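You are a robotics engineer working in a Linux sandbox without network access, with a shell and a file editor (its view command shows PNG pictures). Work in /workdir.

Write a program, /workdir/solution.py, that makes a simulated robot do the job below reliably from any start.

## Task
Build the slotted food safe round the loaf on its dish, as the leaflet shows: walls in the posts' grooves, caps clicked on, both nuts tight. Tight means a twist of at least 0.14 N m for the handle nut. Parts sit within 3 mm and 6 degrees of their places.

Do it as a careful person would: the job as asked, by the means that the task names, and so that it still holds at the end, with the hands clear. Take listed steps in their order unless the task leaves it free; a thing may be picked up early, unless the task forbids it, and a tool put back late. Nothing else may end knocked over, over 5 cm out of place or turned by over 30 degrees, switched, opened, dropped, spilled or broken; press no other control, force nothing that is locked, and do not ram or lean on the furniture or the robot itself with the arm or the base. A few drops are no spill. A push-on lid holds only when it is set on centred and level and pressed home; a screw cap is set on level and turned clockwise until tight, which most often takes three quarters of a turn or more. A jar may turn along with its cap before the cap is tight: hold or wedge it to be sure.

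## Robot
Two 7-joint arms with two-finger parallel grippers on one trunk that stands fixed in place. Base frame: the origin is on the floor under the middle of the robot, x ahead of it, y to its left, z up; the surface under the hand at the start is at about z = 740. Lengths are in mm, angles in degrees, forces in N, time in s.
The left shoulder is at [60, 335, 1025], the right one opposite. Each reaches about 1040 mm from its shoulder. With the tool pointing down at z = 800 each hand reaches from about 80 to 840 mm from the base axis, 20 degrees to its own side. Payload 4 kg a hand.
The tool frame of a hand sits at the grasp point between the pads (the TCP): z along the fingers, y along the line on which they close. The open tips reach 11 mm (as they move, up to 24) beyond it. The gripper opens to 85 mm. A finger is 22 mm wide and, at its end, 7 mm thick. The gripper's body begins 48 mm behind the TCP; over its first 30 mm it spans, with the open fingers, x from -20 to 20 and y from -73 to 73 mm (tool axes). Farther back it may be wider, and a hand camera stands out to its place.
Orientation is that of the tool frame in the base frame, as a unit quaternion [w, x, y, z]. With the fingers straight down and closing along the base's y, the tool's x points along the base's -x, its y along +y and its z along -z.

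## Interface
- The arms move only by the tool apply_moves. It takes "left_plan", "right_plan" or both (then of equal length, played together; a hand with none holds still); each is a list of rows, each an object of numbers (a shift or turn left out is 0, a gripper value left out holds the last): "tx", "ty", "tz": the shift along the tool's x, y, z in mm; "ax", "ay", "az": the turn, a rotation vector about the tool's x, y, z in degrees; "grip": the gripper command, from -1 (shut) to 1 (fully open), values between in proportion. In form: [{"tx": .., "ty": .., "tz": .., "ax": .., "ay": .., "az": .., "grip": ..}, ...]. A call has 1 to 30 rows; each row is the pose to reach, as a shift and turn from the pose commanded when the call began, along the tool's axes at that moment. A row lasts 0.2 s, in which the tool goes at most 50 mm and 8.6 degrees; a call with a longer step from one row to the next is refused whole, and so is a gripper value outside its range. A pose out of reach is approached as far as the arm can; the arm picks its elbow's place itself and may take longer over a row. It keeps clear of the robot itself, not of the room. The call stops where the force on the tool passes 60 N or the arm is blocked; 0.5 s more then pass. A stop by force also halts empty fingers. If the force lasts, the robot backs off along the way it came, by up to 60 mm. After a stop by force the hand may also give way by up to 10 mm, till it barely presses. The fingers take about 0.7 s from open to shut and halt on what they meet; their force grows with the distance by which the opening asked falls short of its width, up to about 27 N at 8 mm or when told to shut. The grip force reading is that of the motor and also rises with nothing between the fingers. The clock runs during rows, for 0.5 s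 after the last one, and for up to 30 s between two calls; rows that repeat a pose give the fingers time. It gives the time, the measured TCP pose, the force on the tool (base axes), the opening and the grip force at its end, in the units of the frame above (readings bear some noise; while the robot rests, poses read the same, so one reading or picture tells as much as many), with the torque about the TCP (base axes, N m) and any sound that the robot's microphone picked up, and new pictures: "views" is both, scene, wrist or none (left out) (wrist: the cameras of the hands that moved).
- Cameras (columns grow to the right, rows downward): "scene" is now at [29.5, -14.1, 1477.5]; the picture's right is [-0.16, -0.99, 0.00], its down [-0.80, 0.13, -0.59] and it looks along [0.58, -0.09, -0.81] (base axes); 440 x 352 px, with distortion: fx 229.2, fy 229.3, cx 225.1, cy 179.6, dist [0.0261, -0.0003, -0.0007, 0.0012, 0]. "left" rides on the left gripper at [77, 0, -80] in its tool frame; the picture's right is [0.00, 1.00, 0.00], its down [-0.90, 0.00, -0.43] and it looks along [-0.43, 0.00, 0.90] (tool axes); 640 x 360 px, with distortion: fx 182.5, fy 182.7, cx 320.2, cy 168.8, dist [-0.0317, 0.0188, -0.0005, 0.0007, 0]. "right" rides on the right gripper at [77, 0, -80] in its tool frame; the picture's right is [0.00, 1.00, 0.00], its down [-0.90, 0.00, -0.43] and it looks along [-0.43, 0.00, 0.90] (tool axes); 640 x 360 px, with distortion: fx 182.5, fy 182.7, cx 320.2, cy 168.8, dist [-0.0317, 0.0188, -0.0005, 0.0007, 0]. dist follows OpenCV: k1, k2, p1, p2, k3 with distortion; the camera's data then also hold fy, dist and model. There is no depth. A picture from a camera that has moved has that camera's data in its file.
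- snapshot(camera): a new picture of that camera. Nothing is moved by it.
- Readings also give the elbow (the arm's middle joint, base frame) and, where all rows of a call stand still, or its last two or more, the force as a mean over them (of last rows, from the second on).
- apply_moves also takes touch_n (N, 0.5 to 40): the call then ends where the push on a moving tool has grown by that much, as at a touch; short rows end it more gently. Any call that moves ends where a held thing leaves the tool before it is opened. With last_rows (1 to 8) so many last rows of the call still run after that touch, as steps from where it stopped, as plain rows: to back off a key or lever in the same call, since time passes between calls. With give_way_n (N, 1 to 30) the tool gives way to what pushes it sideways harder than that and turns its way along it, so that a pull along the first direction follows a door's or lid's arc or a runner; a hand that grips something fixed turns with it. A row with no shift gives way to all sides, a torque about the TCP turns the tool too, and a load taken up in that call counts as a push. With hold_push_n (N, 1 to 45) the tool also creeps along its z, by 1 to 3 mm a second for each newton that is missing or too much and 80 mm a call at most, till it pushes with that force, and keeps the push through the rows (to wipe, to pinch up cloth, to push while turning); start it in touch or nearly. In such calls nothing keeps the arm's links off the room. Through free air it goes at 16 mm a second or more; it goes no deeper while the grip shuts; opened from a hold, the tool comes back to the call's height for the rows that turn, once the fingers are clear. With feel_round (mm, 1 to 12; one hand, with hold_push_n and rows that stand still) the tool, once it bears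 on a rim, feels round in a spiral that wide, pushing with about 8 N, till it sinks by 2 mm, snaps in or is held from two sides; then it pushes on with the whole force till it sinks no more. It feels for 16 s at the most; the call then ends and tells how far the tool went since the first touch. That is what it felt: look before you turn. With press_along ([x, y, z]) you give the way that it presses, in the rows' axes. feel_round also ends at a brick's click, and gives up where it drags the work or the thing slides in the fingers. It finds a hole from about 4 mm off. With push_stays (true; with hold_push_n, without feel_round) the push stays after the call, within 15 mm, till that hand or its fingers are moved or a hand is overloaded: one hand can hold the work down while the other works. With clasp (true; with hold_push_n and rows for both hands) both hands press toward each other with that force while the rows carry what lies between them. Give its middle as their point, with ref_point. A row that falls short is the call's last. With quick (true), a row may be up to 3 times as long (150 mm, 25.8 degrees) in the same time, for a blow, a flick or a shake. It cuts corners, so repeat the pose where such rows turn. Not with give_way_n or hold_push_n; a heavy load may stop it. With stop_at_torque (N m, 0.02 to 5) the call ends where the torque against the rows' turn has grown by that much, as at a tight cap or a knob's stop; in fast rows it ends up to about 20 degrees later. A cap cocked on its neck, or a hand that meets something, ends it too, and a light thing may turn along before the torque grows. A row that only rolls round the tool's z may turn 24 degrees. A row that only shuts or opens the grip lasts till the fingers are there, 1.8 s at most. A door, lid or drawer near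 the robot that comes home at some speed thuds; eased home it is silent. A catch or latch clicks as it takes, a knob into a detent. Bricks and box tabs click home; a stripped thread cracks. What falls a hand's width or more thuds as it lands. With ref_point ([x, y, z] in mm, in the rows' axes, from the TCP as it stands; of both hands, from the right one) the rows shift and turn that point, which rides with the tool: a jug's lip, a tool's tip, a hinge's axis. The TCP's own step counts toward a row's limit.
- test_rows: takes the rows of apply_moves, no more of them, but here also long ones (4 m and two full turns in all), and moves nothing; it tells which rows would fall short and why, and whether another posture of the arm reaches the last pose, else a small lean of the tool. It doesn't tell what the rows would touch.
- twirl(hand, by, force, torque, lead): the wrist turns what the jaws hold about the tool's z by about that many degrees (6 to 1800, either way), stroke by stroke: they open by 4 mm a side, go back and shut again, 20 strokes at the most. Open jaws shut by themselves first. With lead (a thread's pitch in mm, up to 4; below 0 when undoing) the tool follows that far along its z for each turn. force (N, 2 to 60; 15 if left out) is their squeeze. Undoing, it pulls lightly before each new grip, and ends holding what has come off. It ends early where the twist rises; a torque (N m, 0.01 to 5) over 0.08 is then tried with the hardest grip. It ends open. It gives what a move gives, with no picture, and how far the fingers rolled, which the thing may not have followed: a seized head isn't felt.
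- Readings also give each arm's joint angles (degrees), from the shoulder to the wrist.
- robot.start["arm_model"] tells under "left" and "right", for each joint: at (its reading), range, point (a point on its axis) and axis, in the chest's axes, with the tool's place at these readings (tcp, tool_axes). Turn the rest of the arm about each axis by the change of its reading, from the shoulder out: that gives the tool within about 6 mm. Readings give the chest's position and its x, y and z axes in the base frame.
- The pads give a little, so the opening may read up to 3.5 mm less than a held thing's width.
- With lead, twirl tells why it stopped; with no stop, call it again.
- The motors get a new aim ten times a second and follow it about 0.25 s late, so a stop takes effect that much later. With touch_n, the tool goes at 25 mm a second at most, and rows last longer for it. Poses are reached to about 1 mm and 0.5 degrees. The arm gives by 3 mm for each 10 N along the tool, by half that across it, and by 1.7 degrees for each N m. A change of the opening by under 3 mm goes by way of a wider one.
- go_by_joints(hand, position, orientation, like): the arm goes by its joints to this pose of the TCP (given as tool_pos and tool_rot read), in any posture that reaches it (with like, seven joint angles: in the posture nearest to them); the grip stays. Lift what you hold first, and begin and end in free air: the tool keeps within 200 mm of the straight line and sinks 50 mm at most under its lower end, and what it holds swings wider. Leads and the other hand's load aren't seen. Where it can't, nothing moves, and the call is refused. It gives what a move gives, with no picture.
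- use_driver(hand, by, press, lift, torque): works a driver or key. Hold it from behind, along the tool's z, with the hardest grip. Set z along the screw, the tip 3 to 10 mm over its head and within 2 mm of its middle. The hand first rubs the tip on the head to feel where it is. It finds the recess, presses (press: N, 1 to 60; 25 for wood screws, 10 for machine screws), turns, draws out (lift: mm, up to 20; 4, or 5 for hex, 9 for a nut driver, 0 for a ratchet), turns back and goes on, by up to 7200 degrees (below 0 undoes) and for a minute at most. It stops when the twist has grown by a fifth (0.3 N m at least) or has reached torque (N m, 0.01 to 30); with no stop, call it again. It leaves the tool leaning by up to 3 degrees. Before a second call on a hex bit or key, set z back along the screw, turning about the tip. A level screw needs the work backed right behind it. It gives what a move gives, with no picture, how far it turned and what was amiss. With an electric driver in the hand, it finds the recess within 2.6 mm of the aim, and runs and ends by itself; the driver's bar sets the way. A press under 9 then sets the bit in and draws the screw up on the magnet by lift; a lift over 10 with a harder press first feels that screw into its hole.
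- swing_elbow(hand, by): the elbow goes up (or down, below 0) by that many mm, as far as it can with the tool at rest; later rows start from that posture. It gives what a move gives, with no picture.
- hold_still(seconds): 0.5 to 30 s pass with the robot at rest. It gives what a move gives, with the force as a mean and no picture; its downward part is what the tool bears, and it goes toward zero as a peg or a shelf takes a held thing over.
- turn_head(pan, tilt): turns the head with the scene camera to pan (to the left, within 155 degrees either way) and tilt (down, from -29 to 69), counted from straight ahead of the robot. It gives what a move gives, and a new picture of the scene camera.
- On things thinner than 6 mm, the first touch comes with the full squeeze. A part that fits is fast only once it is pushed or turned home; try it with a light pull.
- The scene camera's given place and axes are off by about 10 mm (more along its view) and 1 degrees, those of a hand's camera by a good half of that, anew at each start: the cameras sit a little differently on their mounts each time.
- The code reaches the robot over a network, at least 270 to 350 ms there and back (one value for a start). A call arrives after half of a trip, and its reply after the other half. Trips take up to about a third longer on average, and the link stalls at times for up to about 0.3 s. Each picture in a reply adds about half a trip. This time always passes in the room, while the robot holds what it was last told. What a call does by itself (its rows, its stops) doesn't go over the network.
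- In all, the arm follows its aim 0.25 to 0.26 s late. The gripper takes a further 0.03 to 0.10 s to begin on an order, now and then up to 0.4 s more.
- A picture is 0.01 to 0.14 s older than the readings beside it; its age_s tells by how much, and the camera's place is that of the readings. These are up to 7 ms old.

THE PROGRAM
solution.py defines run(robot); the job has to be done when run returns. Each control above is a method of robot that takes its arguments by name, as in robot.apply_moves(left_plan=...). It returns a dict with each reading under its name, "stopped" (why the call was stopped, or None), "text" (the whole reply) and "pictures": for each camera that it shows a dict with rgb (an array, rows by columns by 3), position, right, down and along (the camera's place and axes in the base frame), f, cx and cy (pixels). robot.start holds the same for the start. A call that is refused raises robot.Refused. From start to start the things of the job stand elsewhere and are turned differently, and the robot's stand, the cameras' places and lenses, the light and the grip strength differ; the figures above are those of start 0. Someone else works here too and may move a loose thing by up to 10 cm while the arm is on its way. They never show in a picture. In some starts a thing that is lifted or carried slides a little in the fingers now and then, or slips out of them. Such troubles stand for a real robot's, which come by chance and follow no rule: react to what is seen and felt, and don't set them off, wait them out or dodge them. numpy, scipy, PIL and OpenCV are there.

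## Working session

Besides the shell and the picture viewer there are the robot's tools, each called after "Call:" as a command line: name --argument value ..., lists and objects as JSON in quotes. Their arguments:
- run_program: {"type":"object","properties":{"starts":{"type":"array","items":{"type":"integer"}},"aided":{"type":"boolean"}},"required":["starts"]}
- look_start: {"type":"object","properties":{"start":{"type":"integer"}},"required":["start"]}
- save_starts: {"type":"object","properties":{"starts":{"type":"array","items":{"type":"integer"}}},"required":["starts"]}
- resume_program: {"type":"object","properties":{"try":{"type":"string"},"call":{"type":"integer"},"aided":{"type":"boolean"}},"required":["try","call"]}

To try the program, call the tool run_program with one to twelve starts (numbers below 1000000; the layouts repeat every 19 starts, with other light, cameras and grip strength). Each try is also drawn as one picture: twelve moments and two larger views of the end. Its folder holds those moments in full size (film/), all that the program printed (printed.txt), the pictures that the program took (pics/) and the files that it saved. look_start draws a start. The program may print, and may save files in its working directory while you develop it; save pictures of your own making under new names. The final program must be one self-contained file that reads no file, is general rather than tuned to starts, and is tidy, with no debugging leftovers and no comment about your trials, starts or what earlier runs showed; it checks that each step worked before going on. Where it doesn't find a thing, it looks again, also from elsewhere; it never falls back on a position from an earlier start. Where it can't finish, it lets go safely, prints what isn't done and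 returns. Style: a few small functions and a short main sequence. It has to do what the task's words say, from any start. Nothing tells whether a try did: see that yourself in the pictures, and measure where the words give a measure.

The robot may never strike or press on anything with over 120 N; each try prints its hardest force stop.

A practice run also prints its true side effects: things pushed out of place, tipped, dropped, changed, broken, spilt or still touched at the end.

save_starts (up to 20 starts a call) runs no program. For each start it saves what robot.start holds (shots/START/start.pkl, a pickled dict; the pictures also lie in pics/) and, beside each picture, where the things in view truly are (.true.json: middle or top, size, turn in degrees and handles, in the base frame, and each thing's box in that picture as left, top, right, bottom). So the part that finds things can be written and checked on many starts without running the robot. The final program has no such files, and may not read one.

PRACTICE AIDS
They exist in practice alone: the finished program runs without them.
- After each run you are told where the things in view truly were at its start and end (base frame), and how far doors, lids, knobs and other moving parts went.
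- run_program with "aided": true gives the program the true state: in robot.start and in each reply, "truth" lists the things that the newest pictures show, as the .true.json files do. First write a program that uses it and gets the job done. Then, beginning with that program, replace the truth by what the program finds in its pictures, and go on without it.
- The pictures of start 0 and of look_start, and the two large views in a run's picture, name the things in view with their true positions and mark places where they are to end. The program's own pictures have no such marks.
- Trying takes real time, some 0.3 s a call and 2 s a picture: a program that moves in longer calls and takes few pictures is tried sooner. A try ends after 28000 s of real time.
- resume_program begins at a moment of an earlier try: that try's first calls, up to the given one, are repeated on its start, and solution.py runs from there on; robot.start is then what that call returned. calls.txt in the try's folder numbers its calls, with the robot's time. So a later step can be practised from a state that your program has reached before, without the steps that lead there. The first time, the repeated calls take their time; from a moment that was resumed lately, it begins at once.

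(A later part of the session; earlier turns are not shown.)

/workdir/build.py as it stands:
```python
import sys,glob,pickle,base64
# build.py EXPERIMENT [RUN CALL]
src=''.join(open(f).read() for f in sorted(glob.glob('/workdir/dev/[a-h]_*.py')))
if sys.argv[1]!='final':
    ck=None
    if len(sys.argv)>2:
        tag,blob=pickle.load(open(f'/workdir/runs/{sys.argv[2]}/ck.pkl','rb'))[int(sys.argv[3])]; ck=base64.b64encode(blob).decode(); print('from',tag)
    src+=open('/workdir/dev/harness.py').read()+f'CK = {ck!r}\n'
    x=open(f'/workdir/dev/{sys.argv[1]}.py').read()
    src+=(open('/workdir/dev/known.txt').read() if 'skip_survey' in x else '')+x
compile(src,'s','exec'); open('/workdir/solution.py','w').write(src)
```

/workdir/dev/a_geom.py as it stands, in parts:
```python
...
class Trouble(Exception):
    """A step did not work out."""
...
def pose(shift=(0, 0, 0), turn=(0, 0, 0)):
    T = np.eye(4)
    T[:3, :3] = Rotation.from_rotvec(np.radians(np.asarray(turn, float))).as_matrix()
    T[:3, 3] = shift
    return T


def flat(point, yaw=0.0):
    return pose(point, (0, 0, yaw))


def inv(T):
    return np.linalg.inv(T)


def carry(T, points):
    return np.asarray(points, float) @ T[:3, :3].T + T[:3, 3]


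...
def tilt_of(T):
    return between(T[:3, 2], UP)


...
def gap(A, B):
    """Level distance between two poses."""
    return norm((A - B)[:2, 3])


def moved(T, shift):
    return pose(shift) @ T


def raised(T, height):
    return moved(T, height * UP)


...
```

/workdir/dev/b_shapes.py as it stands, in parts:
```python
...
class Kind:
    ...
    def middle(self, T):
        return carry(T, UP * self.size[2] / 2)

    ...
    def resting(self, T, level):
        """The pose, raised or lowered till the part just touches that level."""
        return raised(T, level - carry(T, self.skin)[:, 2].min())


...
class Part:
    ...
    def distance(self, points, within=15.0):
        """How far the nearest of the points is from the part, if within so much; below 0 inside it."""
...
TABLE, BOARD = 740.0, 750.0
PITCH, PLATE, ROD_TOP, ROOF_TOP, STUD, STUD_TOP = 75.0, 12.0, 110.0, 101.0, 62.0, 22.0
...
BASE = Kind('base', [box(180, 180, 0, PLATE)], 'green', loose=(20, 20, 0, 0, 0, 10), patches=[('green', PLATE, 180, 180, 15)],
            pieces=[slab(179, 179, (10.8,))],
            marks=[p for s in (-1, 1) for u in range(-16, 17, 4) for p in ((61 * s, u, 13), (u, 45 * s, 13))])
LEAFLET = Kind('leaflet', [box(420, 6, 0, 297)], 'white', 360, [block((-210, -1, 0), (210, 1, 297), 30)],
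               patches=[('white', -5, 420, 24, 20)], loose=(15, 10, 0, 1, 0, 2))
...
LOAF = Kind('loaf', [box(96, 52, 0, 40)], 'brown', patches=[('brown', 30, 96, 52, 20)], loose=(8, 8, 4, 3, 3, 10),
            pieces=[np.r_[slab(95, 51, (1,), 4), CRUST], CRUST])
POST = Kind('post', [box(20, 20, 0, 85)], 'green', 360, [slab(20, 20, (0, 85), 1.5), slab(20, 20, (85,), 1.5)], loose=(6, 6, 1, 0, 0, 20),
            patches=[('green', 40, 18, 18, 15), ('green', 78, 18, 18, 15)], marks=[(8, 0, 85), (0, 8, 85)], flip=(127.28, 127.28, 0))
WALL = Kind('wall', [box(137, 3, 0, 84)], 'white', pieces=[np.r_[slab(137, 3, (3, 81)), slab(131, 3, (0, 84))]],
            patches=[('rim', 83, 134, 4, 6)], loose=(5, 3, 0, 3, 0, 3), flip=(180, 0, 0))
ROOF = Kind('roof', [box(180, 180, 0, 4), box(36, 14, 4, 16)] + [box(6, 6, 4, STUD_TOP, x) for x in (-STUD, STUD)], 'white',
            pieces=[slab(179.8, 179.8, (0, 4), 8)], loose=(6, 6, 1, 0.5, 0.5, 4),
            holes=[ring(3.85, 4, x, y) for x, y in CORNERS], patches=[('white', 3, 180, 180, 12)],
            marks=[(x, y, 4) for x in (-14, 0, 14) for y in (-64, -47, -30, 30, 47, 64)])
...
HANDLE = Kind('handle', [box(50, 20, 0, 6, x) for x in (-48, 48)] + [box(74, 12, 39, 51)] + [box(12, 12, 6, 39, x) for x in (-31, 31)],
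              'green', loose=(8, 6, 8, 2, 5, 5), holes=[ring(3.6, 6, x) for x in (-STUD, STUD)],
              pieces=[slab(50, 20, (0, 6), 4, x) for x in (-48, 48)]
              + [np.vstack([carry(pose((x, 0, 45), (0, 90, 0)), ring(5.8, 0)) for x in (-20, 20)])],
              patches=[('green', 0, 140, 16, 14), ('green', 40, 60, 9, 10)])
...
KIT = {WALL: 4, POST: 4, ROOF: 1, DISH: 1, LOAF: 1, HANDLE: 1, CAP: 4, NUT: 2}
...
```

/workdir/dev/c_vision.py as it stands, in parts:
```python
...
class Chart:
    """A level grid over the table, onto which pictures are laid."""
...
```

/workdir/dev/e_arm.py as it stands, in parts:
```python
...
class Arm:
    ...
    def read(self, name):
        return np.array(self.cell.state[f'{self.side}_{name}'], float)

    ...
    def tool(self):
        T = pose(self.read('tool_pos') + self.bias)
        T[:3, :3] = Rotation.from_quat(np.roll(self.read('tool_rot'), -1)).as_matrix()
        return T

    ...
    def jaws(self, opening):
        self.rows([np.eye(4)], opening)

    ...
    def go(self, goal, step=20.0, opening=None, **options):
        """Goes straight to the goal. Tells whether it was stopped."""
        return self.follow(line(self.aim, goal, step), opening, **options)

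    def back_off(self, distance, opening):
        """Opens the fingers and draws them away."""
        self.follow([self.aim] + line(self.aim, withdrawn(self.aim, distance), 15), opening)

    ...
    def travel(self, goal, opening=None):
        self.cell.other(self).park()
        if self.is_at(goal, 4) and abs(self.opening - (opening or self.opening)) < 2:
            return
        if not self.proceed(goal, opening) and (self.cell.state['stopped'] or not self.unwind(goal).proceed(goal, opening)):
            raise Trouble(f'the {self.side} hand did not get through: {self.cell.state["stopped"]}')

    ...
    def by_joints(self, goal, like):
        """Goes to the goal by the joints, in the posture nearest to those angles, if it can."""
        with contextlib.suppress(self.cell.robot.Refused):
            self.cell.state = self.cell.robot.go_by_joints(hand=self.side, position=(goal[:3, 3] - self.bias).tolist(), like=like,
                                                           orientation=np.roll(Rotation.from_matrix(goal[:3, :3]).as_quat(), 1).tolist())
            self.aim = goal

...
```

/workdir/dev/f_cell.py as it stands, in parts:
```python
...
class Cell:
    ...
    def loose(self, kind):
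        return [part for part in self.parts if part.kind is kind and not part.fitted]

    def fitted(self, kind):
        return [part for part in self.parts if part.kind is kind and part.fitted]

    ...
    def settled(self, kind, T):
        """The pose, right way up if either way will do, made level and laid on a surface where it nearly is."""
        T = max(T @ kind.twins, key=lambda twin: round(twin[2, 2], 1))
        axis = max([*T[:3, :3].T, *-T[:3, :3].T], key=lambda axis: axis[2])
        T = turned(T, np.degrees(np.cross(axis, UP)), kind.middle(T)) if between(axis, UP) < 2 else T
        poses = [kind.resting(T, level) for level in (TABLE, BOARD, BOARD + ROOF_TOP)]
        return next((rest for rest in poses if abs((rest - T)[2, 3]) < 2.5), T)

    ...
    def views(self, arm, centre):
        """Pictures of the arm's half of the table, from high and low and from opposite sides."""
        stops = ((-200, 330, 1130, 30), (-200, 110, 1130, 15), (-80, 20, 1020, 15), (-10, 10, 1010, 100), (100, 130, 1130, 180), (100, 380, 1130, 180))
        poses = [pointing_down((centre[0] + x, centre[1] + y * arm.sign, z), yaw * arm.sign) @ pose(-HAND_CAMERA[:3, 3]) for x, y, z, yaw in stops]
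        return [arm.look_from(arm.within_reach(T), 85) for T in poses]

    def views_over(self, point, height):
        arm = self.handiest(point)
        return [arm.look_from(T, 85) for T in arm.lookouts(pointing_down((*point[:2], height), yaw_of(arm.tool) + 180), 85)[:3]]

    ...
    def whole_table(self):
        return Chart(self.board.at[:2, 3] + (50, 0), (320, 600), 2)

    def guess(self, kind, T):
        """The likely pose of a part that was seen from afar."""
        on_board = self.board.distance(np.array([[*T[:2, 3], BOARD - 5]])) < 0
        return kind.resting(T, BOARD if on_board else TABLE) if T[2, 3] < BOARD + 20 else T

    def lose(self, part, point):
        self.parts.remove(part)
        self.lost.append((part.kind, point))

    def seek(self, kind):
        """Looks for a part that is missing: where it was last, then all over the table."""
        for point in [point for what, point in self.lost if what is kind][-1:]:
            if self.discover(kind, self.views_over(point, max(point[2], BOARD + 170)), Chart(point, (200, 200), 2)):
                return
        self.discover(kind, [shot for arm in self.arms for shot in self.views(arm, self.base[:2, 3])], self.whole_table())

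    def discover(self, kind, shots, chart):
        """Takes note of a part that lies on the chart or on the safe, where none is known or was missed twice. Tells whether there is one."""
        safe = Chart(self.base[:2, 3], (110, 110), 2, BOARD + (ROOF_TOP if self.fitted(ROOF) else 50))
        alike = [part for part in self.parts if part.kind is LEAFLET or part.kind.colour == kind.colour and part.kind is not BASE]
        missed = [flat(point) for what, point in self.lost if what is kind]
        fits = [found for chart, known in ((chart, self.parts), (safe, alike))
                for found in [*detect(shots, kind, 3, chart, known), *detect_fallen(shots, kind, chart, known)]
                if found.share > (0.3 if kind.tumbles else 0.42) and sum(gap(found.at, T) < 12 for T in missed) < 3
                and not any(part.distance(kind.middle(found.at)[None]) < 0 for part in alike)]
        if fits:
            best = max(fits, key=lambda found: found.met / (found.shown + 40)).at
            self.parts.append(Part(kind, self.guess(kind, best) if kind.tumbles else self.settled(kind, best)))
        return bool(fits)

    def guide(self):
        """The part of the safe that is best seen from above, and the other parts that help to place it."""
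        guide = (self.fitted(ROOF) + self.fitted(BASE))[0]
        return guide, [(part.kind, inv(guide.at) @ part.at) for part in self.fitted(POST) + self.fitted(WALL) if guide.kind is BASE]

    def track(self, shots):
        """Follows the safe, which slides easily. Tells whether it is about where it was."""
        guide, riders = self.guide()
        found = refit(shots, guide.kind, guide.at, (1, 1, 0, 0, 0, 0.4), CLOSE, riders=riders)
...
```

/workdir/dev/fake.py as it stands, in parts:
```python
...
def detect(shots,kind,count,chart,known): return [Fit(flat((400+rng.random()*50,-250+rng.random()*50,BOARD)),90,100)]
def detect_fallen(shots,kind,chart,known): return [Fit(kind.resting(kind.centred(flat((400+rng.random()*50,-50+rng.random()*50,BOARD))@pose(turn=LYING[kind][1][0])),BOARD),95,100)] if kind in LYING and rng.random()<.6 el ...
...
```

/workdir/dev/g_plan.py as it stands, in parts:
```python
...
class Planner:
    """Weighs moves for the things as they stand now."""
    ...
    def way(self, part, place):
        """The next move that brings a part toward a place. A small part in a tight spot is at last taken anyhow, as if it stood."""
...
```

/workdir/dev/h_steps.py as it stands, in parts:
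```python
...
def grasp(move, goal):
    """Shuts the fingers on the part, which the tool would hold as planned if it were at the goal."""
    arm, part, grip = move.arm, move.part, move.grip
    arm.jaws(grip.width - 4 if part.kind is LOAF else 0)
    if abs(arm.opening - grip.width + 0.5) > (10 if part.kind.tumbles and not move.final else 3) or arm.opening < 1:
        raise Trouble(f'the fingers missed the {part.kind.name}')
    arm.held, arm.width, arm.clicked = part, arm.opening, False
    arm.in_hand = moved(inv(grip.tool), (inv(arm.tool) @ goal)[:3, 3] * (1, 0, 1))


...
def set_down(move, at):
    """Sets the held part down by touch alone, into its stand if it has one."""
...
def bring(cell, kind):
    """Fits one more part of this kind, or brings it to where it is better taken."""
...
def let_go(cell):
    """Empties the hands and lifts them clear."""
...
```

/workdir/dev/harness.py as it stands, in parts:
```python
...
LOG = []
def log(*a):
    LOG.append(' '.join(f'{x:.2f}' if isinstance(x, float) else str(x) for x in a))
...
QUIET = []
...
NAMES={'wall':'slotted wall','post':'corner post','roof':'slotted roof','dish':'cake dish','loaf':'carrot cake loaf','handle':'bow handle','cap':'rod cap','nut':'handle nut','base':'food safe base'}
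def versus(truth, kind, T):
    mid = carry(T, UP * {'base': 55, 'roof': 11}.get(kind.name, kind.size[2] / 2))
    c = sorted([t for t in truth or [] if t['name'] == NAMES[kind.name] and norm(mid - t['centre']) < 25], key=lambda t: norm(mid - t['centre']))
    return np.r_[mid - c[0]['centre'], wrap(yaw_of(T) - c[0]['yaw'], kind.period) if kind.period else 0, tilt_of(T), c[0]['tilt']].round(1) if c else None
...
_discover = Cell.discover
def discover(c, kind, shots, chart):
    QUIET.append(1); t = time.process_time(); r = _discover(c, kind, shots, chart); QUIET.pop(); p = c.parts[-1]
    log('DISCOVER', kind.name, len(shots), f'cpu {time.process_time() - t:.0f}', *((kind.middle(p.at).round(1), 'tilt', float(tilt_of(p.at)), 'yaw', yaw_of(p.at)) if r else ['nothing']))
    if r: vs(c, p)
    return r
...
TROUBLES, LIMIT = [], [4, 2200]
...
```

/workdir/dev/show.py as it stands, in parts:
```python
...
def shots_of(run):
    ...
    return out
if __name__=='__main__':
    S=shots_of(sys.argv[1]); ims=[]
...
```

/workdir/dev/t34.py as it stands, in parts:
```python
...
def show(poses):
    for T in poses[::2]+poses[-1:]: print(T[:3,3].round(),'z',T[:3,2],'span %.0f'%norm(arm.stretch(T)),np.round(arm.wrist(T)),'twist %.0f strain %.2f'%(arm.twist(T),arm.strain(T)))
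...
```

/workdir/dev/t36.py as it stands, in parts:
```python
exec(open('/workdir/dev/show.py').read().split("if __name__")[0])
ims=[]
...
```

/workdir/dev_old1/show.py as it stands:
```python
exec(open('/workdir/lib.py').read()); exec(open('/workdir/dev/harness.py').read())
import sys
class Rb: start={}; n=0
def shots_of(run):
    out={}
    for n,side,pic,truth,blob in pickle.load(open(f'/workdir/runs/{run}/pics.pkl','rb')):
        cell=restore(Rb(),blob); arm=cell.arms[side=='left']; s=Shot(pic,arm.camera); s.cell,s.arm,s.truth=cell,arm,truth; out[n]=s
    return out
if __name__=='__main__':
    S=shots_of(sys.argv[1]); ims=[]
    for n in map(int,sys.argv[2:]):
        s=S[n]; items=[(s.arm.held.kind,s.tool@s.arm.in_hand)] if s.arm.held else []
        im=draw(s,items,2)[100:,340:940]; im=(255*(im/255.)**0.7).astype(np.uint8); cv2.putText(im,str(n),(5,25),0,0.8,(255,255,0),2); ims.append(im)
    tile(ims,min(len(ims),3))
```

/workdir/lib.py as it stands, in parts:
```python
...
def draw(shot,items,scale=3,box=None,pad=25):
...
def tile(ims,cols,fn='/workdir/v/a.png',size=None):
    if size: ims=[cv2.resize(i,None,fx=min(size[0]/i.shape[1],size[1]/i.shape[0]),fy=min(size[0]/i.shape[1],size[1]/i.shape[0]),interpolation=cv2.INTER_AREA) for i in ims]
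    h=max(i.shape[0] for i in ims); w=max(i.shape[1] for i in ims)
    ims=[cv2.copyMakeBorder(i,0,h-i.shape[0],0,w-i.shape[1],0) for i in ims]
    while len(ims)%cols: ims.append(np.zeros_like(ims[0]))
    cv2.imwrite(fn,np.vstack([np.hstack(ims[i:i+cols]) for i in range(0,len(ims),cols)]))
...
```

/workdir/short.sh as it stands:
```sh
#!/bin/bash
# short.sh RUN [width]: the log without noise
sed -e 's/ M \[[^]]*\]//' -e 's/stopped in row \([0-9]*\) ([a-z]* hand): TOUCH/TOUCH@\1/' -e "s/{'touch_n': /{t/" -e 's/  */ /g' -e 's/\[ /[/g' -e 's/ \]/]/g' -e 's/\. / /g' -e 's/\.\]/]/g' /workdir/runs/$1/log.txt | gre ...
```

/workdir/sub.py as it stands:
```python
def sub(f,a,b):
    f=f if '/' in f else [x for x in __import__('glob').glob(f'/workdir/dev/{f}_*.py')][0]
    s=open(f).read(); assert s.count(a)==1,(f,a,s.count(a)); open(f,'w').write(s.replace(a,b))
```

View /workdir/runs/025_start120/film.png

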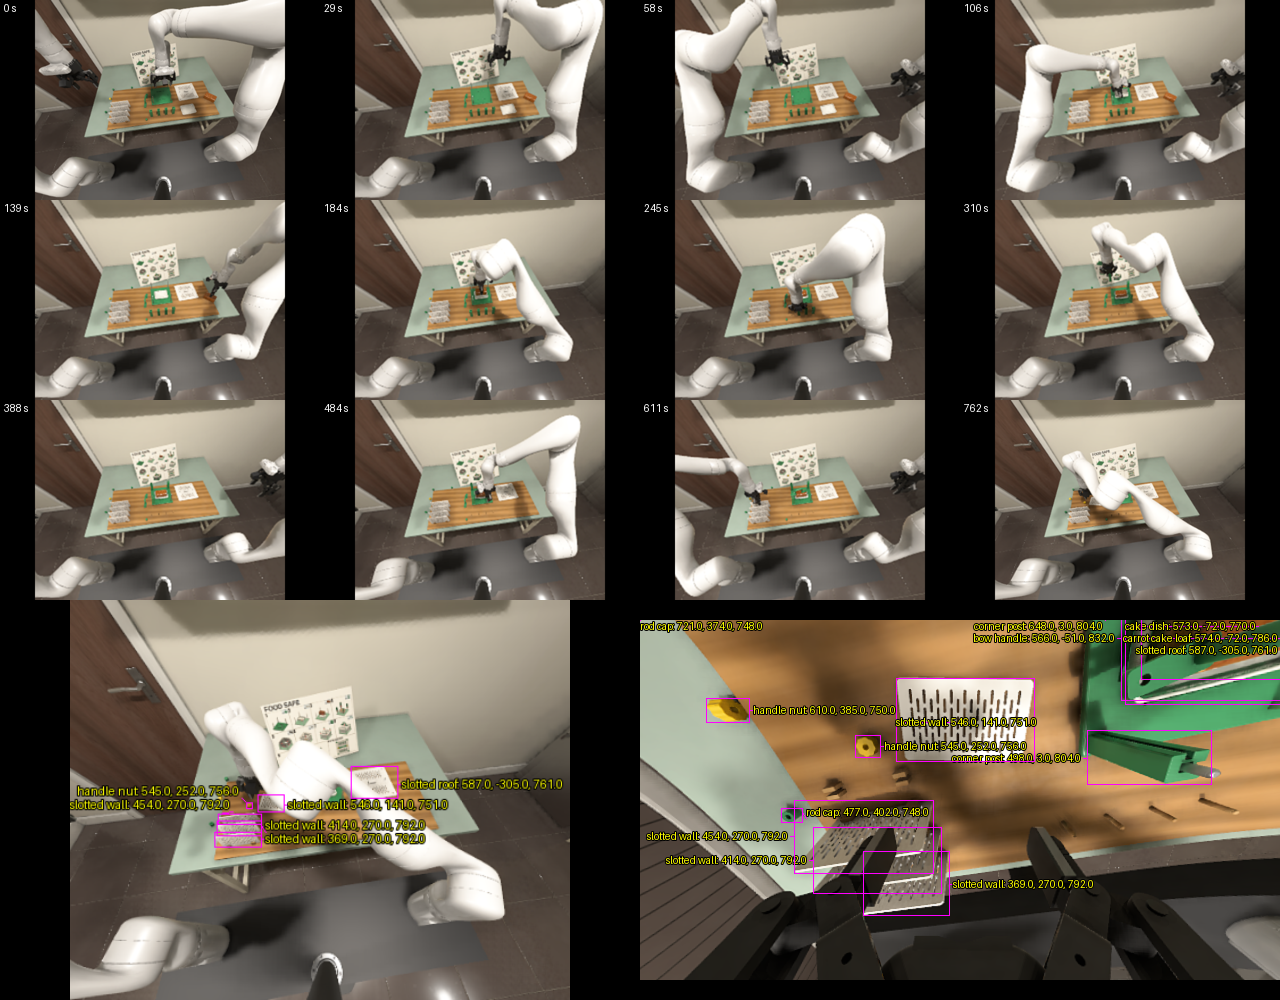

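```bash
cd /workdir; ./short.sh 025_start120 200 | grep -v "^ fit base" | tail -n +151
```

```text
LET_GO
#254 t621 apply l 5 [499 -72.5 1031.5] F [0.2 -0.2 -0.9] op 24.10 0.10 e [1.2 -0.6 0.8] 0.1
#255 t626 apply l 21 [330.1 601.2 1029.4] F [-0.3 1.1 0.5] op 24.10 0.00 e [0.2 0.7 -0.6] 0.0 JOINTS [-97 35 -86 95 35 83 88] model [0 72 56] short False
#256 t631 apply r 18 [499.8 -73.5 979.3] F [0.2 -0.2 -0.6] op 84.90 0.00 e [-0.4 1.4 -3.4] 0.2
#258 t635 apply r 10 [500 -73.8 983.3] F [0.1 0.4 -0.2] op 84.90 0.20 e [-0.2 1 0.5] 0.3
#260 t640 apply r 16 [499.5 -75 983.6] F [0.1 -1 0.8] op 84.90 0.10 e [-0.7 -0.2 0.8] 0.2
DISCOVER wall 3 cpu 5 [464.1 157.8 757.8] tilt 82.07 yaw -23.30
 VS wall None base None
SIGHT wall None inf [447.7 119.6 752]
#262 t651 apply r 18 [327.9 -599.1 1029.5] F [0.2 -0.3 0.1] op 84.90 0.10 e [-1.6 0.8 -0.4] 0.3
#263 t656 apply l 22 [463.4 156.6 823.2] F [0.4 0.5 0.4] op 39.90 0.00 e [-0.6 -1.7 -2.4] 0.2
#265 t660 apply l 11 [462.8 156.1 852.9] F [0.4 -0.3 0.4] op 39.90 0.10 e [-1.1 -2.1 -2.7] 0.4 JOINTS [-18 58 -77 102 60 72 104] model [0 45 24] short False
 fit wall share 0.47 375 shift [-0.7 0.3 -0.7] turn [-1.5 -1.1 -0.7] at [447 119.8 751.3] yaw -24.02
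 fit wall share 0.47 371 shift [-0.7 0.4 -1.2] turn [-1.6 -1.6 -0.8] at [447 120 750.8] yaw -24.03
#267 t665 apply l 16 [465.7 158 854.1] F [-1 0.1 -0.8] op 39.90 0.10 e [1.8 -0.2 -1.4] 0.6
 fit wall share 0.54 535 shift [-0.2 -0.7 -1.1] turn [0.5 -1.3 -0.1] at [447.4 118.9 750.9] yaw -23.41
 fit wall share 0.54 534 shift [-0.2 -0.7 -1.4] turn [0.6 -1.5 -0] at [447.4 118.9 750.6] yaw -23.37
 VS wall None base None
TAKE wall right 7.08 grip 3.30 [480.1 195.2 766.2] tilt 98.92 lean 9.03 -> PASS [41 138 210 33 39 95] lean 45.00
#269 t672 apply l 19 [328.9 597.5 1029.4] F [0.2 -0.4 0] op 39.90 0.20 e [-0.9 -2.9 -0.5] 0.4
#270 t678 apply r 28 [499.5 128.7 817.3] F [0.3 0.8 -0.2] op 84.90 0.10 e [-1.4 -2.7 1.2] 0.1
#271 t680 go_by r [501.4 131.6 816.2] F [-0.5 -0.9 1] op 84.90 0.10 
#272 t684 apply r 15 {t3} [506 142.8 773.8] F [-0.5 -1.1 3.1] op 85.40 0.60 e [0.3 0.3 1.7] 0.2
#273 t686 apply r 9 {t20} [502.5 135 770.5] F [0.1 2.2 3.6] op 85.40 1.50 e [0.5 1.2 3.6] 0.3
#274 t692 apply r 1 [504.9 135.6 783.2] F [-1.8 -4.4 20.8] op 3.70 6.10 e [0 0 0] 0.0 JOINTS [32 57 -27 72 28 48 94] model [3 45 293] short True
!! TROUBLE in take the fingers missed the wall
TROUBLE the fingers missed the wall
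LET_GO
#275 t695 apply r 5 [500.1 128.4 817.5] F [-0.3 -0.2 -0.7] op 19.90 0.10 e [0 0 0] 0.0 JOINTS [32 54 -28 72 27 51 94] model [3 49 293] short True
SIGHT wall right 9.10 [447.4 118.9 753.1]
#276 t700 apply r 13 [475.5 145.7 868.9] F [-0.1 0.8 0.2] op 85.50 0.00 e [-0.8 -1.3 -0.3] 0.3
#277 t703 apply r 10 [464.3 156 827.5] F [-0.3 -0.2 0.2] op 85.50 0.00 e [1 -1.1 -1.7] 0.4
#279 t706 apply r 10 [462.3 155.1 873.5] F [0.1 1.6 -0.3] op 85.50 0.10 e [-1 -2.1 -0.7] 0.4
 fit wall share 0.52 391 shift [-3.4 -2.7 -0.9] turn [-0.6 0.4 1.2] at [444 116.1 752.2] yaw -22.20
 fit wall share 0.38 354 shift [-7 -2.1 17.4] turn [-12.9 4.3 -1] at [440.5 116.8 770.5] yaw -23.98
#281 t710 apply r 10 [463.5 152.5 830.6] F [-0.5 0.6 -0.9] op 85.50 0.00 e [0.2 -4.6 1.3] 0.4
 fit wall share 0.41 561 shift [-2.4 0.2 -0.3] turn [-4.4 2.6 0.9] at [445 119.1 752.8] yaw -22.37
 fit wall share 0.39 592 shift [-4.9 -3.7 11] turn [-5.8 5.6 0.9] at [442.6 115.2 764.1] yaw -22.49
!! TROUBLE in sight the wall is not where it was seen
TROUBLE the wall is not where it was seen
LET_GO
#283 t713 apply r 5 [463 156.2 879.4] F [0.1 0.1 -1] op 85.50 0.10 e [-0.3 -0.9 0.1] 0.3
#284 t720 apply r 27 [327.1 -600.6 1030.4] F [0.4 -0.8 0.2] op 85.50 0.10 e [-2.4 -0.7 0.5] 0.2
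#285 t725 apply l 20 [446.7 115.6 918.9] F [-0.2 0 -0.2] op 85.50 0.10 e [-0.6 -3.7 -1] 0.4
#287 t728 apply l 10 [449.1 118 920.3] F [-0.2 -0.5 0.5] op 85.50 0.10 e [1.8 -1.2 0.5] 0.3
#289 t733 apply l 16 [447.6 119.6 920] F [-0.6 0.2 0.3] op 85.50 0.10 e [0.3 0.3 0.2] 0.5
DISCOVER wall 3 cpu 5 [489.1 158.2 761.5] tilt 89.95 yaw 68.16
 VS wall [0.1 -0.8 0.5 0.2 89.9 90] base None
SIGHT wall right 7.05 [450.2 173.8 761.5]
#291 t744 apply l 20 [329.1 599.4 1030.7] F [0.2 0.7 0.6] op 85.50 0.10 e [-0.8 -1 0.8] 0.3
#292 t751 apply r 28 [485.8 155.5 831.4] F [-0.6 0.2 -0.2] op 85.50 0.20 e [-2.9 -2.8 -1.5] 0.2
#294 t754 apply r 10 [488.1 156.9 831.7] F [0.2 0.3 0.5] op 85.50 0.10 e [-0.6 -1.3 -1.2] 0.2
 fit wall share 0.18 375 shift [4.8 -6.2 -3.1] turn [-5.3 6.3 4.2] at [455 167.6 758.3] yaw 71.98
 fit wall share 0.16 415 shift [1.7 -7.5 7.9] turn [2.1 0.5 8] at [451.9 166.3 769.4] yaw 75.98
#296 t759 apply r 10 [487 156.4 830.1] F [-0.1 0.5 -0.1] op 85.50 0.00 e [-1.7 -1.8 -2.7] 0.3
 fit wall share 0.14 582 shift [1.8 -3.4 -2.3] turn [-4.6 6 2.4] at [451.9 170.5 759.2] yaw 70.22
 fit wall share 0.19 573 shift [0.6 -9.6 -1.1] turn [-3.2 3.1 8.3] at [450.8 164.2 760.3] yaw 76.21
!! TROUBLE in sight the wall is not where it was seen
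TROUBLE the wall is not where it was seen
LET_GO
#298 t762 apply r 5 [489.6 155.7 881.9] F [-0.3 -0.8 0.1] op 85.50 0.00 e [0.9 -2.5 -0.9] 0.2
== CK 298 end wall 605 cpu 68
```

```bash
cd /workdir; cat > dev/t38.py <<'E'
exec(open('/workdir/dev/show.py').read().split("if __name__")[0])
S=shots_of(sys.argv[1]); ims=[]
for n in map(int,sys.argv[2:]):
    s=S[n]; items=[(p.kind,p.at) for p in s.cell.parts if p.kind in KIT and p.fallen and not p.fitted]
    im=draw(s,items,1); cv2.putText(im,str(n),(5,25),0,0.8,(255,255,0),2); ims.append(im)
    print(n,[(t['name'][-4:],t['centre'],t['yaw'],t['tilt']) for t in s.truth or [] if t['tilt']>20 and 'leaf' not in t['name']])
tile(ims,2)
E
python3 dev/t38.py 025_start120 257 259 264 266 278 286 293 295
```

```text
257 [('post', [144.0, -105.0, 10.0], -24.0, 90), ('wall', [498.0, 172.0, 763.0], 67.0, 90), (' cap', [477.0, 402.0, 748.0], 154.0, 180)]
259 [('post', [144.0, -105.0, 10.0], -24.0, 90), ('wall', [498.0, 172.0, 763.0], 67.0, 90), (' cap', [477.0, 402.0, 748.0], 154.0, 180)]
264 [('post', [144.0, -105.0, 10.0], -24.0, 90), ('wall', [498.0, 172.0, 763.0], 67.0, 90), (' cap', [477.0, 402.0, 748.0], 154.0, 180)]
266 [('post', [144.0, -105.0, 10.0], -24.0, 90), ('wall', [498.0, 172.0, 763.0], 67.0, 90), (' cap', [477.0, 402.0, 748.0], 154.0, 180)]
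278 [('post', [144.0, -105.0, 10.0], -24.0, 90), ('wall', [489.0, 159.0, 761.0], 68.0, 90), (' cap', [477.0, 402.0, 748.0], 154.0, 180)]
286 [('post', [144.0, -105.0, 10.0], -24.0, 90), ('wall', [489.0, 159.0, 761.0], 68.0, 90), (' cap', [477.0, 402.0, 748.0], 154.0, 180)]
293 [('post', [144.0, -105.0, 10.0], -24.0, 90), ('wall', [546.0, 141.0, 751.0], 77.0, 90), (' cap', [477.0, 402.0, 748.0], 154.0, 180)]
295 [('post', [144.0, -105.0, 10.0], -24.0, 90), ('wall', [546.0, 141.0, 751.0], 77.0, 90), (' cap', [477.0, 402.0, 748.0], 154.0, 180)]
```

View /workdir/v/a.png

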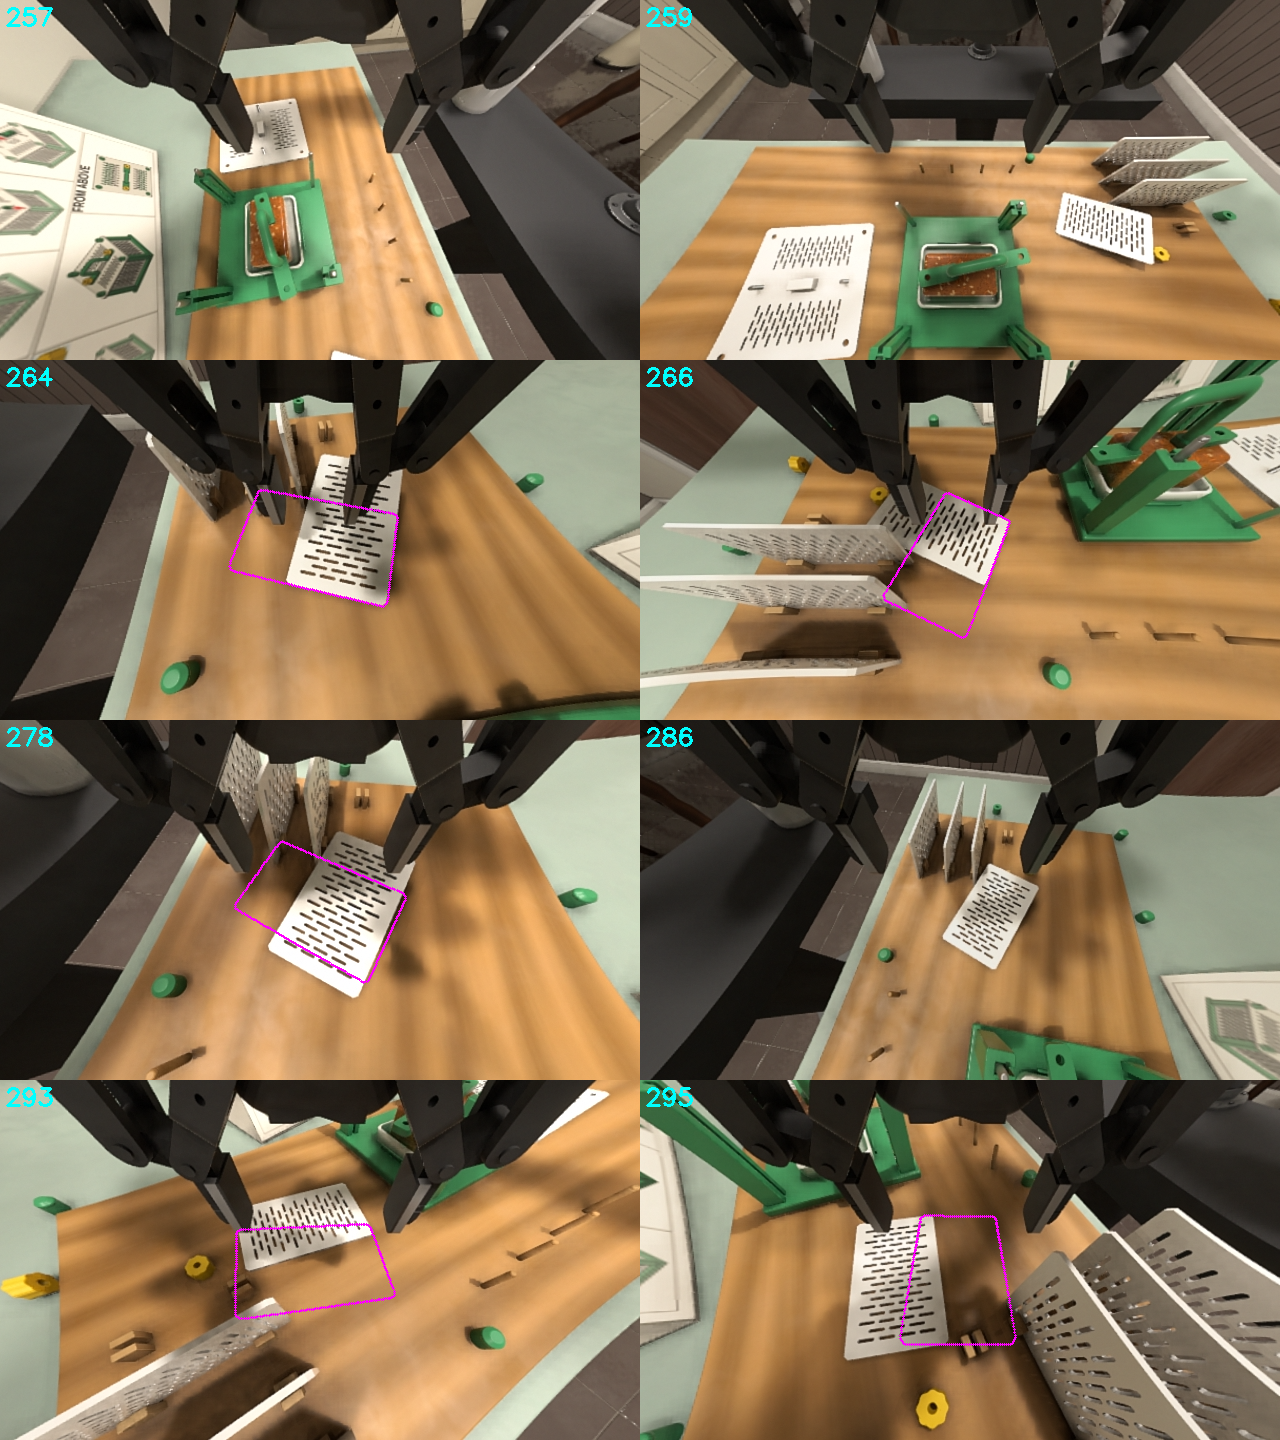

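```bash
cd /workdir; cat > dev/t39.py <<'E'
exec(open('/workdir/dev/show.py').read().split("if __name__")[0])
QUIET.append(1)
def test(run,kind,ns,point=None):
    S=shots_of(run) if run not in C else C[run]; C[run]=S
    shots=[S[n] for n in ns]; cell=shots[-1].cell; cams={}
    cell.parts=[p for p in cell.parts if not (p.kind is kind and not p.fitted and (p.fallen))]
    for s in shots: s.things=[t for t in s.things if not (t.kind is kind and t.fallen)]
    chart=cell.whole_table() if point is None else Chart(point,(300,300),2)
    t=time.time(); safe = Chart(cell.base[:2, 3], (110, 110), 2, BOARD + 50)
    alike = [part for part in cell.parts if part.kind is LEAFLET or part.kind.colour == kind.colour and part.kind is not BASE]
    fits=[(nm,f) for nm,ch,known in (('tab',chart,cell.parts),('safe',safe,alike)) for f in [*detect(shots,kind,3,ch,known),*detect_fallen(shots,kind,ch,known)]]
    print(run,kind.name,ns,f'{time.time()-t:.0f}s',[(t['centre'],t['yaw']) for t in shots[-1].truth if t['name']==NAMES[kind.name] and t['tilt']>20])
    for nm,f in sorted(fits,key=lambda f:-f[1].met/(f[1].shown+40))[:6]: print('  ',nm,f'{f.share:.2f}',f.shown,kind.middle(f.at).round(),f'tilt {tilt_of(f.at):.0f}',np.degrees(np.arcsin(f.at[2,:3])).round(),versus(shots[-1].truth,kind,f.at))
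C={}
if __name__=='__main__':
    R='025_start120'
    test(R,WALL,[257,259,261],(500,-75)); test(R,WALL,[286,288,290],(447,118)); test(R,WALL,[264,266,268],(447,118)); test(R,WALL,[293,295,297],(447,118))
    test('019_start120',WALL,[200,202,205],(513,97))
    test(R,POST,[147,149,151],(380,-150)); test(R,POST,[192,194,196],(487,3)); test(R,POST,[206,208,210],(495,-157)); test(R,POST,[153,155,157,159,161,163,166,168,170,172,174,176])
    test(R,HANDLE,[229,231,233],(573,-72))
E
export OMP_NUM_THREADS=1 OPENBLAS_NUM_THREADS=1; python3 dev/t39.py
```

```text
025_start120 wall [257, 259, 261] 5s [([498.0, 172.0, 763.0], 67.0)]
   tab 1.00 328 [499. 172. 764.] tilt 90 [ 9. 81.  0.] [ 0.6  0.   0.8 -0.  89.7 90. ]
   tab 1.00 328 [499. 172. 764.] tilt 90 [ 9. 81.  0.] [ 0.6  0.   0.8 -0.  89.6 90. ]
   tab 1.00 328 [499. 172. 764.] tilt 90 [ 9. 81.  0.] [ 0.6  0.   0.8 -0.  89.7 90. ]
   tab 1.00 328 [499. 172. 764.] tilt 90 [ 9. 81.  0.] [ 0.6  0.   0.8 -0.  89.6 90. ]
   tab 1.00 328 [499. 172. 764.] tilt 90 [ 9. 81.  0.] [ 0.6 -0.   0.8 -0.  89.7 90. ]
   tab 1.00 328 [499. 172. 764.] tilt 90 [ 9. 81.  0.] [ 0.6  0.   0.8 -0.  89.7 90. ]
025_start120 wall [286, 288, 290] 5s [([489.0, 159.0, 761.0], 68.0)]
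   tab 1.00 451 [489. 158. 762.] tilt 90 [ 8. 82.  0.] [ 0.1 -0.8  0.8  0.2 89.9 90. ]
   tab 1.00 451 [489. 158. 762.] tilt 90 [ 8. 82.  0.] [ 0.1 -0.8  0.8  0.2 89.9 90. ]
   tab 1.00 451 [489. 158. 762.] tilt 90 [ 8. 82.  0.] [ 0.1 -0.8  0.8  0.2 90.  90. ]
   tab 1.00 451 [489. 158. 762.] tilt 90 [ 8. 82.  0.] [ 0.1 -0.8  0.8  0.2 89.8 90. ]
   tab 1.00 451 [489. 158. 762.] tilt 90 [ 8. 82.  0.] [ 0.1 -0.8  0.9  0.2 90.  90. ]
   tab 1.00 451 [489. 158. 762.] tilt 90 [ 8. 82.  0.] [ 0.2 -0.8  0.8  0.2 90.  90. ]
025_start120 wall [264, 266, 268] 6s [([498.0, 172.0, 763.0], 67.0)]
   tab 1.00 546 [498. 172. 763.] tilt 90 [10. 80.  0.] [ 0.1 -0.3  0.3 -0.  90.  90. ]
   tab 1.00 546 [498. 172. 763.] tilt 90 [10. 80.  0.] [ 0.1 -0.3  0.3 -0.  90.  90. ]
   tab 1.00 546 [498. 172. 763.] tilt 90 [10. 80.  0.] [ 0.1 -0.3  0.3 -0.  90.  90. ]
   tab 1.00 546 [498. 172. 763.] tilt 90 [10. 80.  0.] [ 0.1 -0.3  0.3 -0.  89.9 90. ]
   tab 1.00 546 [498. 172. 763.] tilt 90 [10. 80.  0.] [ 0.1 -0.3  0.3 -0.  90.  90. ]
   tab 1.00 546 [498. 172. 763.] tilt 90 [10. 80. -0.] [ 0.1 -0.3  0.3 -0.  90.  90. ]
025_start120 wall [293, 295, 297] 5s [([546.0, 141.0, 751.0], 77.0)]
   tab 1.00 638 [546. 141. 752.] tilt 91 [-0. 89. -1.] [ 0.4 -0.2  1.2  0.2 90.6 90. ]
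   tab 1.00 638 [546. 141. 752.] tilt 91 [-0. 89. -1.] [ 0.4 -0.2  1.2  0.2 90.5 90. ]
   tab 1.00 638 [546. 141. 752.] tilt 91 [-0. 89. -1.] [ 0.4 -0.2  1.2  0.2 90.6 90. ]
   tab 1.00 638 [546. 141. 752.] tilt 91 [-0. 89. -1.] [ 0.4 -0.2  1.2  0.2 90.5 90. ]
   tab 1.00 638 [546. 141. 752.] tilt 91 [-0. 89. -1.] [ 0.4 -0.2  1.2  0.2 90.6 90. ]
   tab 1.00 638 [546. 141. 752.] tilt 91 [-0. 89. -1.] [ 0.4 -0.2  1.2  0.2 90.6 90. ]
019_start120 wall [200, 202, 205] 8s [([454.0, 237.0, 769.0], -87.0)]
   tab 1.00 190 [454. 237. 769.] tilt 90 [-14.  76.  -0.] [ 0.1 -0.2 -0.5 -0.1 90.3 91. ]
   tab 1.00 190 [454. 237. 769.] tilt 90 [-14.  76.  -0.] [ 0.1 -0.2 -0.5 -0.1 90.2 91. ]
   tab 1.00 190 [454. 237. 769.] tilt 90 [-14.  76.  -0.] [ 0.1 -0.2 -0.4 -0.1 90.2 91. ]
   tab 1.00 190 [454. 237. 769.] tilt 90 [-14.  76.  -0.] [ 0.1 -0.3 -0.4 -0.1 90.3 91. ]
   tab 1.00 190 [454. 237. 769.] tilt 90 [-14.  76.  -0.] [ 0.1 -0.2 -0.4 -0.1 90.3 91. ]
   tab 1.00 190 [454. 237. 769.] tilt 90 [-14.  76.  -0.] [ 0.1 -0.3 -0.4 -0.1 90.3 91. ]
025_start120 post [147, 149, 151] 5s [([144.0, -105.0, 10.0], -24.0)]
   safe 0.41 158 [604. -59. 807.] tilt 109 [-40. -44. -19.] None
   safe 0.37 219 [500. -35. 792.] tilt 151 [-29.   5. -61.] None
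   safe 0.35 286 [573. -91. 840.] tilt 103 [-44. -44. -13.] None
   safe 0.34 345 [492. -60. 819.] tilt 90 [-52.  38.  -0.] None
   safe 0.35 284 [575. -92. 838.] tilt 101 [-44.  44. -11.] None
   safe 0.34 346 [491. -60. 817.] tilt 90 [-70.  20.   0.] None
025_start120 post [192, 194, 196] 5s [([144.0, -105.0, 10.0], -24.0)]
   safe 0.72 131 [ 496. -115.  755.] tilt 90 [-78. -12.  -0.] None
   safe 0.43 311 [627. -92. 786.] tilt 89 [-79.  11.   1.] None
   safe 0.40 309 [627. -92. 786.] tilt 89 [-75.  15.   1.] None
   safe 0.39 361 [614. -76. 809.] tilt 94 [-84.   4.  -4.] None
   safe 0.39 313 [627. -92. 786.] tilt 89 [-78.  12.   1.] None
   safe 0.38 312 [627. -92. 786.] tilt 88 [-75.  15.   2.] None
025_start120 post [206, 208, 210] 5s [([144.0, -105.0, 10.0], -24.0)]
   safe 0.54 258 [625. -61. 788.] tilt 90 [-85.   5.   0.] None
   safe 0.36 284 [ 627. -115.  787.] tilt 91 [-67.  23.  -1.] None
   safe 0.36 278 [ 628. -115.  786.] tilt 91 [-30. -60.  -1.] None
   safe 0.35 281 [ 627. -115.  786.] tilt 91 [-28. -62.  -1.] None
   safe 0.35 294 [ 627. -115.  786.] tilt 90 [-20. -70.  -0.] None
   safe 0.34 319 [ 625. -114.  789.] tilt 89 [-89.   1.   1.] None
025_start120 post [153, 155, 157, 159, 161, 163, 166, 168, 170, 172, 174, 176] 10s [([144.0, -105.0, 10.0], -24.0)]
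   safe 0.60 198 [526.   3. 760.] tilt 88 [-51. -39.   2.] None
   safe 0.57 161 [526.   8. 753.] tilt 91 [-78.  12.  -1.] None
   safe 0.43 359 [527.   4. 765.] tilt 89 [-68.  22.   1.] None
   safe 0.43 367 [628. -79. 781.] tilt 90 [-81.   9.   0.] None
   safe 0.44 339 [527.   3. 766.] tilt 78 [-29. -58.  12.] None
   safe 0.43 360 [527.   4. 765.] tilt 88 [-68.  22.   2.] None
025_start120 handle [229, 231, 233] 10s []
   safe 0.73 422 [567. -52. 832.] tilt 1 [-1.  0. 89.] [-0.   0.5 -0.1  0.5  0.7  0. ]
   safe 0.66 61 [509. -87. 752.] tilt 98 [-8. 78. -8.] None
   safe 0.42 124 [635. -60. 761.] tilt 99 [  2. -80.  -9.] None
   safe 0.34 215 [ 547. -106.  802.] tilt 88 [ 44. -45.   2.] None
   safe 0.41 87 [604. -55. 769.] tilt 65 [ 1. 65. 25.] None
   safe 0.32 224 [617. -82. 753.] tilt 154 [  3. -25. -64.] None
```

```bash
cd /workdir; cat > /tmp/e3.py <<'E'
from sub import sub
s = open('/workdir/dev/f_cell.py').read()
a, b = s.index('    def seek(self, kind):'), s.index('    def guide(self):')
s = s[:a] + '''    def seek(self, kind):
        """Looks for a part that is missing: where it was last, then all over the table."""
        shots = []
        for point in [point for what, point in self.lost if what is kind][-1:]:
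            shots = self.views_over(point, max(point[2], BOARD + 170))
            if self.discover(kind, shots, Chart(point, (300, 300), 2), 0.6):
                return
        self.discover(kind, shots + [shot for arm in self.arms for shot in self.views(arm, self.base[:2, 3])], self.whole_table(), 0.45)

    def discover(self, kind, shots, chart, share):
        """Takes note of a part that lies on the chart or on the safe, where none is known or was missed. Tells whether there is one."""
        safe = Chart(self.base[:2, 3], (85, 85), 2, BOARD + (ROOF_TOP if self.fitted(ROOF) else 50))
        alike = [part for part in self.parts if part.kind is LEAFLET or part.kind.colour == kind.colour and part.kind is not BASE]
        missed = [flat(point) for what, point in self.lost if what is kind]

        def possible(T):
            solid = [part for part in self.parts if part.fitted or part in alike]
            return sum(gap(T, other) < 12 for other in missed) < 3 and min(part.distance(carry(T, kind.skin)) for part in solid) > -4

        fits = [found for chart, known in ((chart, self.parts), (safe, alike))
                for found in [*detect(shots, kind, 3, chart, known), *detect_fallen(shots, kind, chart, known)]]
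        for found in sorted(fits, key=lambda found: -found.met / (found.shown + 40)):
            T = self.guess(kind, found.at) if kind.tumbles else self.settled(kind, found.at)
            if found.share > (0.3 if kind.tumbles else share) and possible(T):
                self.parts.append(Part(kind, T))
                return True
        return False

''' + s[b:]
open('/workdir/dev/f_cell.py', 'w').write(s)
sub('h', "arm.jaws(grip.width - 4 if part.kind is LOAF else 0)", "arm.jaws(max(grip.width - (4 if part.kind is LOAF else 21), 0))")
sub('/workdir/dev/harness.py', "def discover(c, kind, shots, chart):", "def discover(c, kind, shots, *a):")
sub('/workdir/dev/harness.py', "_discover(c, kind, shots, chart)", "_discover(c, kind, shots, *a)")
E
PYTHONPATH=/workdir python3 /tmp/e3.py
cat > dev/x11.py <<'E'
ANCHOR = True; LIMIT[:] = 12, 700
DROPS = []
_put = put
def put(cell, move):
    arm, part, kind = move.arm, move.part, move.part.kind
    if DROPS:
        xy, turn = DROPS.pop(0)
        if kind is POST: arm.go(raised(arm.aim, 80), 30)
        P = arm.aim @ arm.in_hand; P = moved(P, (xy[0] - P[0, 3], xy[1] - P[1, 3], 0))
        P = kind.resting(P @ pose(turn=turn), BOARD + 5)
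        arm.travel(P @ inv(arm.in_hand)); arm.held = None
        arm.back_off(50, 60); cell.lose(part, arm.tool[:3, 3]); log('DROPPED', kind.name)
        raise Trouble(f'dropped {len(LOG)}')
    if kind is HANDLE:
        set_down(move, move.start); raise StopIteration
    _put(cell, move)
def attempts(cell, kind, n):
    have = len(cell.fitted(kind))
    for _ in range(n):
        try: bring(cell, kind)
        except Trouble as e:
            log('TROUBLE', e); let_go(cell)
            if 'nowhere' in str(e) or 'no hand' in str(e): return
        except StopIteration: return
        if len(cell.fitted(kind)) > have: return
def experiment(cell):
    for arm in cell.arms: arm.by_joints(arm.tool, arm.read('joint angles').tolist())
    _next = Planner.next_move
    def next_move(self, kind, places):
        odd = [p for p in cell.loose(kind) if p.fallen]
        return self.way(odd[0], places[0]) if odd else _next(self, kind, places)
    Planner.next_move = next_move
    post = cell.fitted(POST)[1]; post.fitted = False
    DROPS[:] = [((430, -290), (25, 20, 0))]; attempts(cell, POST, 4)
    DROPS[:] = [((450, -420), (40, 0, 0))]; attempts(cell, HANDLE, 2)
    DROPS[:] = [((600, 130), (30, 0, 0))]; attempts(cell, WALL, 3)
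E
python3 build.py x11 016_start120 132
```

```text
from post
```

Call:
resume_program --try "016_start120" --call 132 --aided true

```text
start 120: the program ran to its end; ended at 615 s after 119 calls; force stops 0; side effects: none; picture: runs/026_start120/film.png
truly, at the start (base frame, mm): cake dish middle [397.0, -270.0, 758.0], turned -86.0 degrees; carrot cake loaf middle [480.0, -486.0, 770.0], turned 47.0 degrees; corner post middle [387.0, 30.0, 792.0], turned -90.0 degrees; corner post middle [387.0, -28.0, 792.0], turned -180.0 degrees; corner post middle [387.0, -86.0, 792.0], turned 90.0 degrees; corner post middle [387.0, -144.0, 792.0], turned 0.0 degrees; slotted wall middle [369.0, 270.0, 792.0], turned -90.0 degrees; slotted wall middle [414.0, 270.0, 792.0], turned -90.0 degrees; slotted wall middle [459.0, 270.0, 792.0], turned -90.0 degrees; slotted wall middle [504.0, 270.0, 792.0], turned -90.0 degrees; slotted roof middle [587.0, -305.0, 761.0], turned -87.0 degrees; bow handle middle [542.0, 69.0, 776.0], turned -9.0 degrees; rod cap middle [721.0, 374.0, 748.0], turned 81.0 degrees; rod cap middle [721.0, 198.0, 748.0], turned 130.0 degrees; rod cap middle [477.0, 402.0, 748.0], turned 154.0 degrees; rod cap middle [358.0, 73.0, 758.0], turned -35.0 degrees
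truly, at the end (base frame, mm): cake dish middle [574.0, -71.0, 770.0], turned -90.0 degrees; carrot cake loaf middle [575.0, -70.0, 786.0], turned -90.0 degrees; corner post middle [499.0, 4.0, 804.0], turned -89.0 degrees; corner post middle [648.0, -145.0, 804.0], turned 91.0 degrees; corner post middle [649.0, 4.0, 804.0], turned -180.0 degrees; corner post middle [499.0, -146.0, 804.0], turned -2.0 degrees; slotted wall middle [369.0, 270.0, 792.0], turned -90.0 degrees; slotted wall middle [414.0, 270.0, 792.0], turned -90.0 degrees; slotted wall middle [459.0, 270.0, 792.0], turned -90.0 degrees; slotted wall middle [500.0, -71.0, 804.0], turned -90.0 degrees; slotted roof middle [587.0, -305.0, 761.0], turned -87.0 degrees; bow handle middle [451.0, -406.0, 776.0], turned -11.0 degrees; rod cap middle [358.0, 73.0, 758.0], turned -35.0 degrees; food safe board middle [512.0, -70.0, 760.0], turned -90.0 degrees; food safe base middle [574.0, -71.0, 805.0], turned -90.0 degrees; leaflet middle [860.0, -70.0, 873.0], turned -77.0 degrees
```

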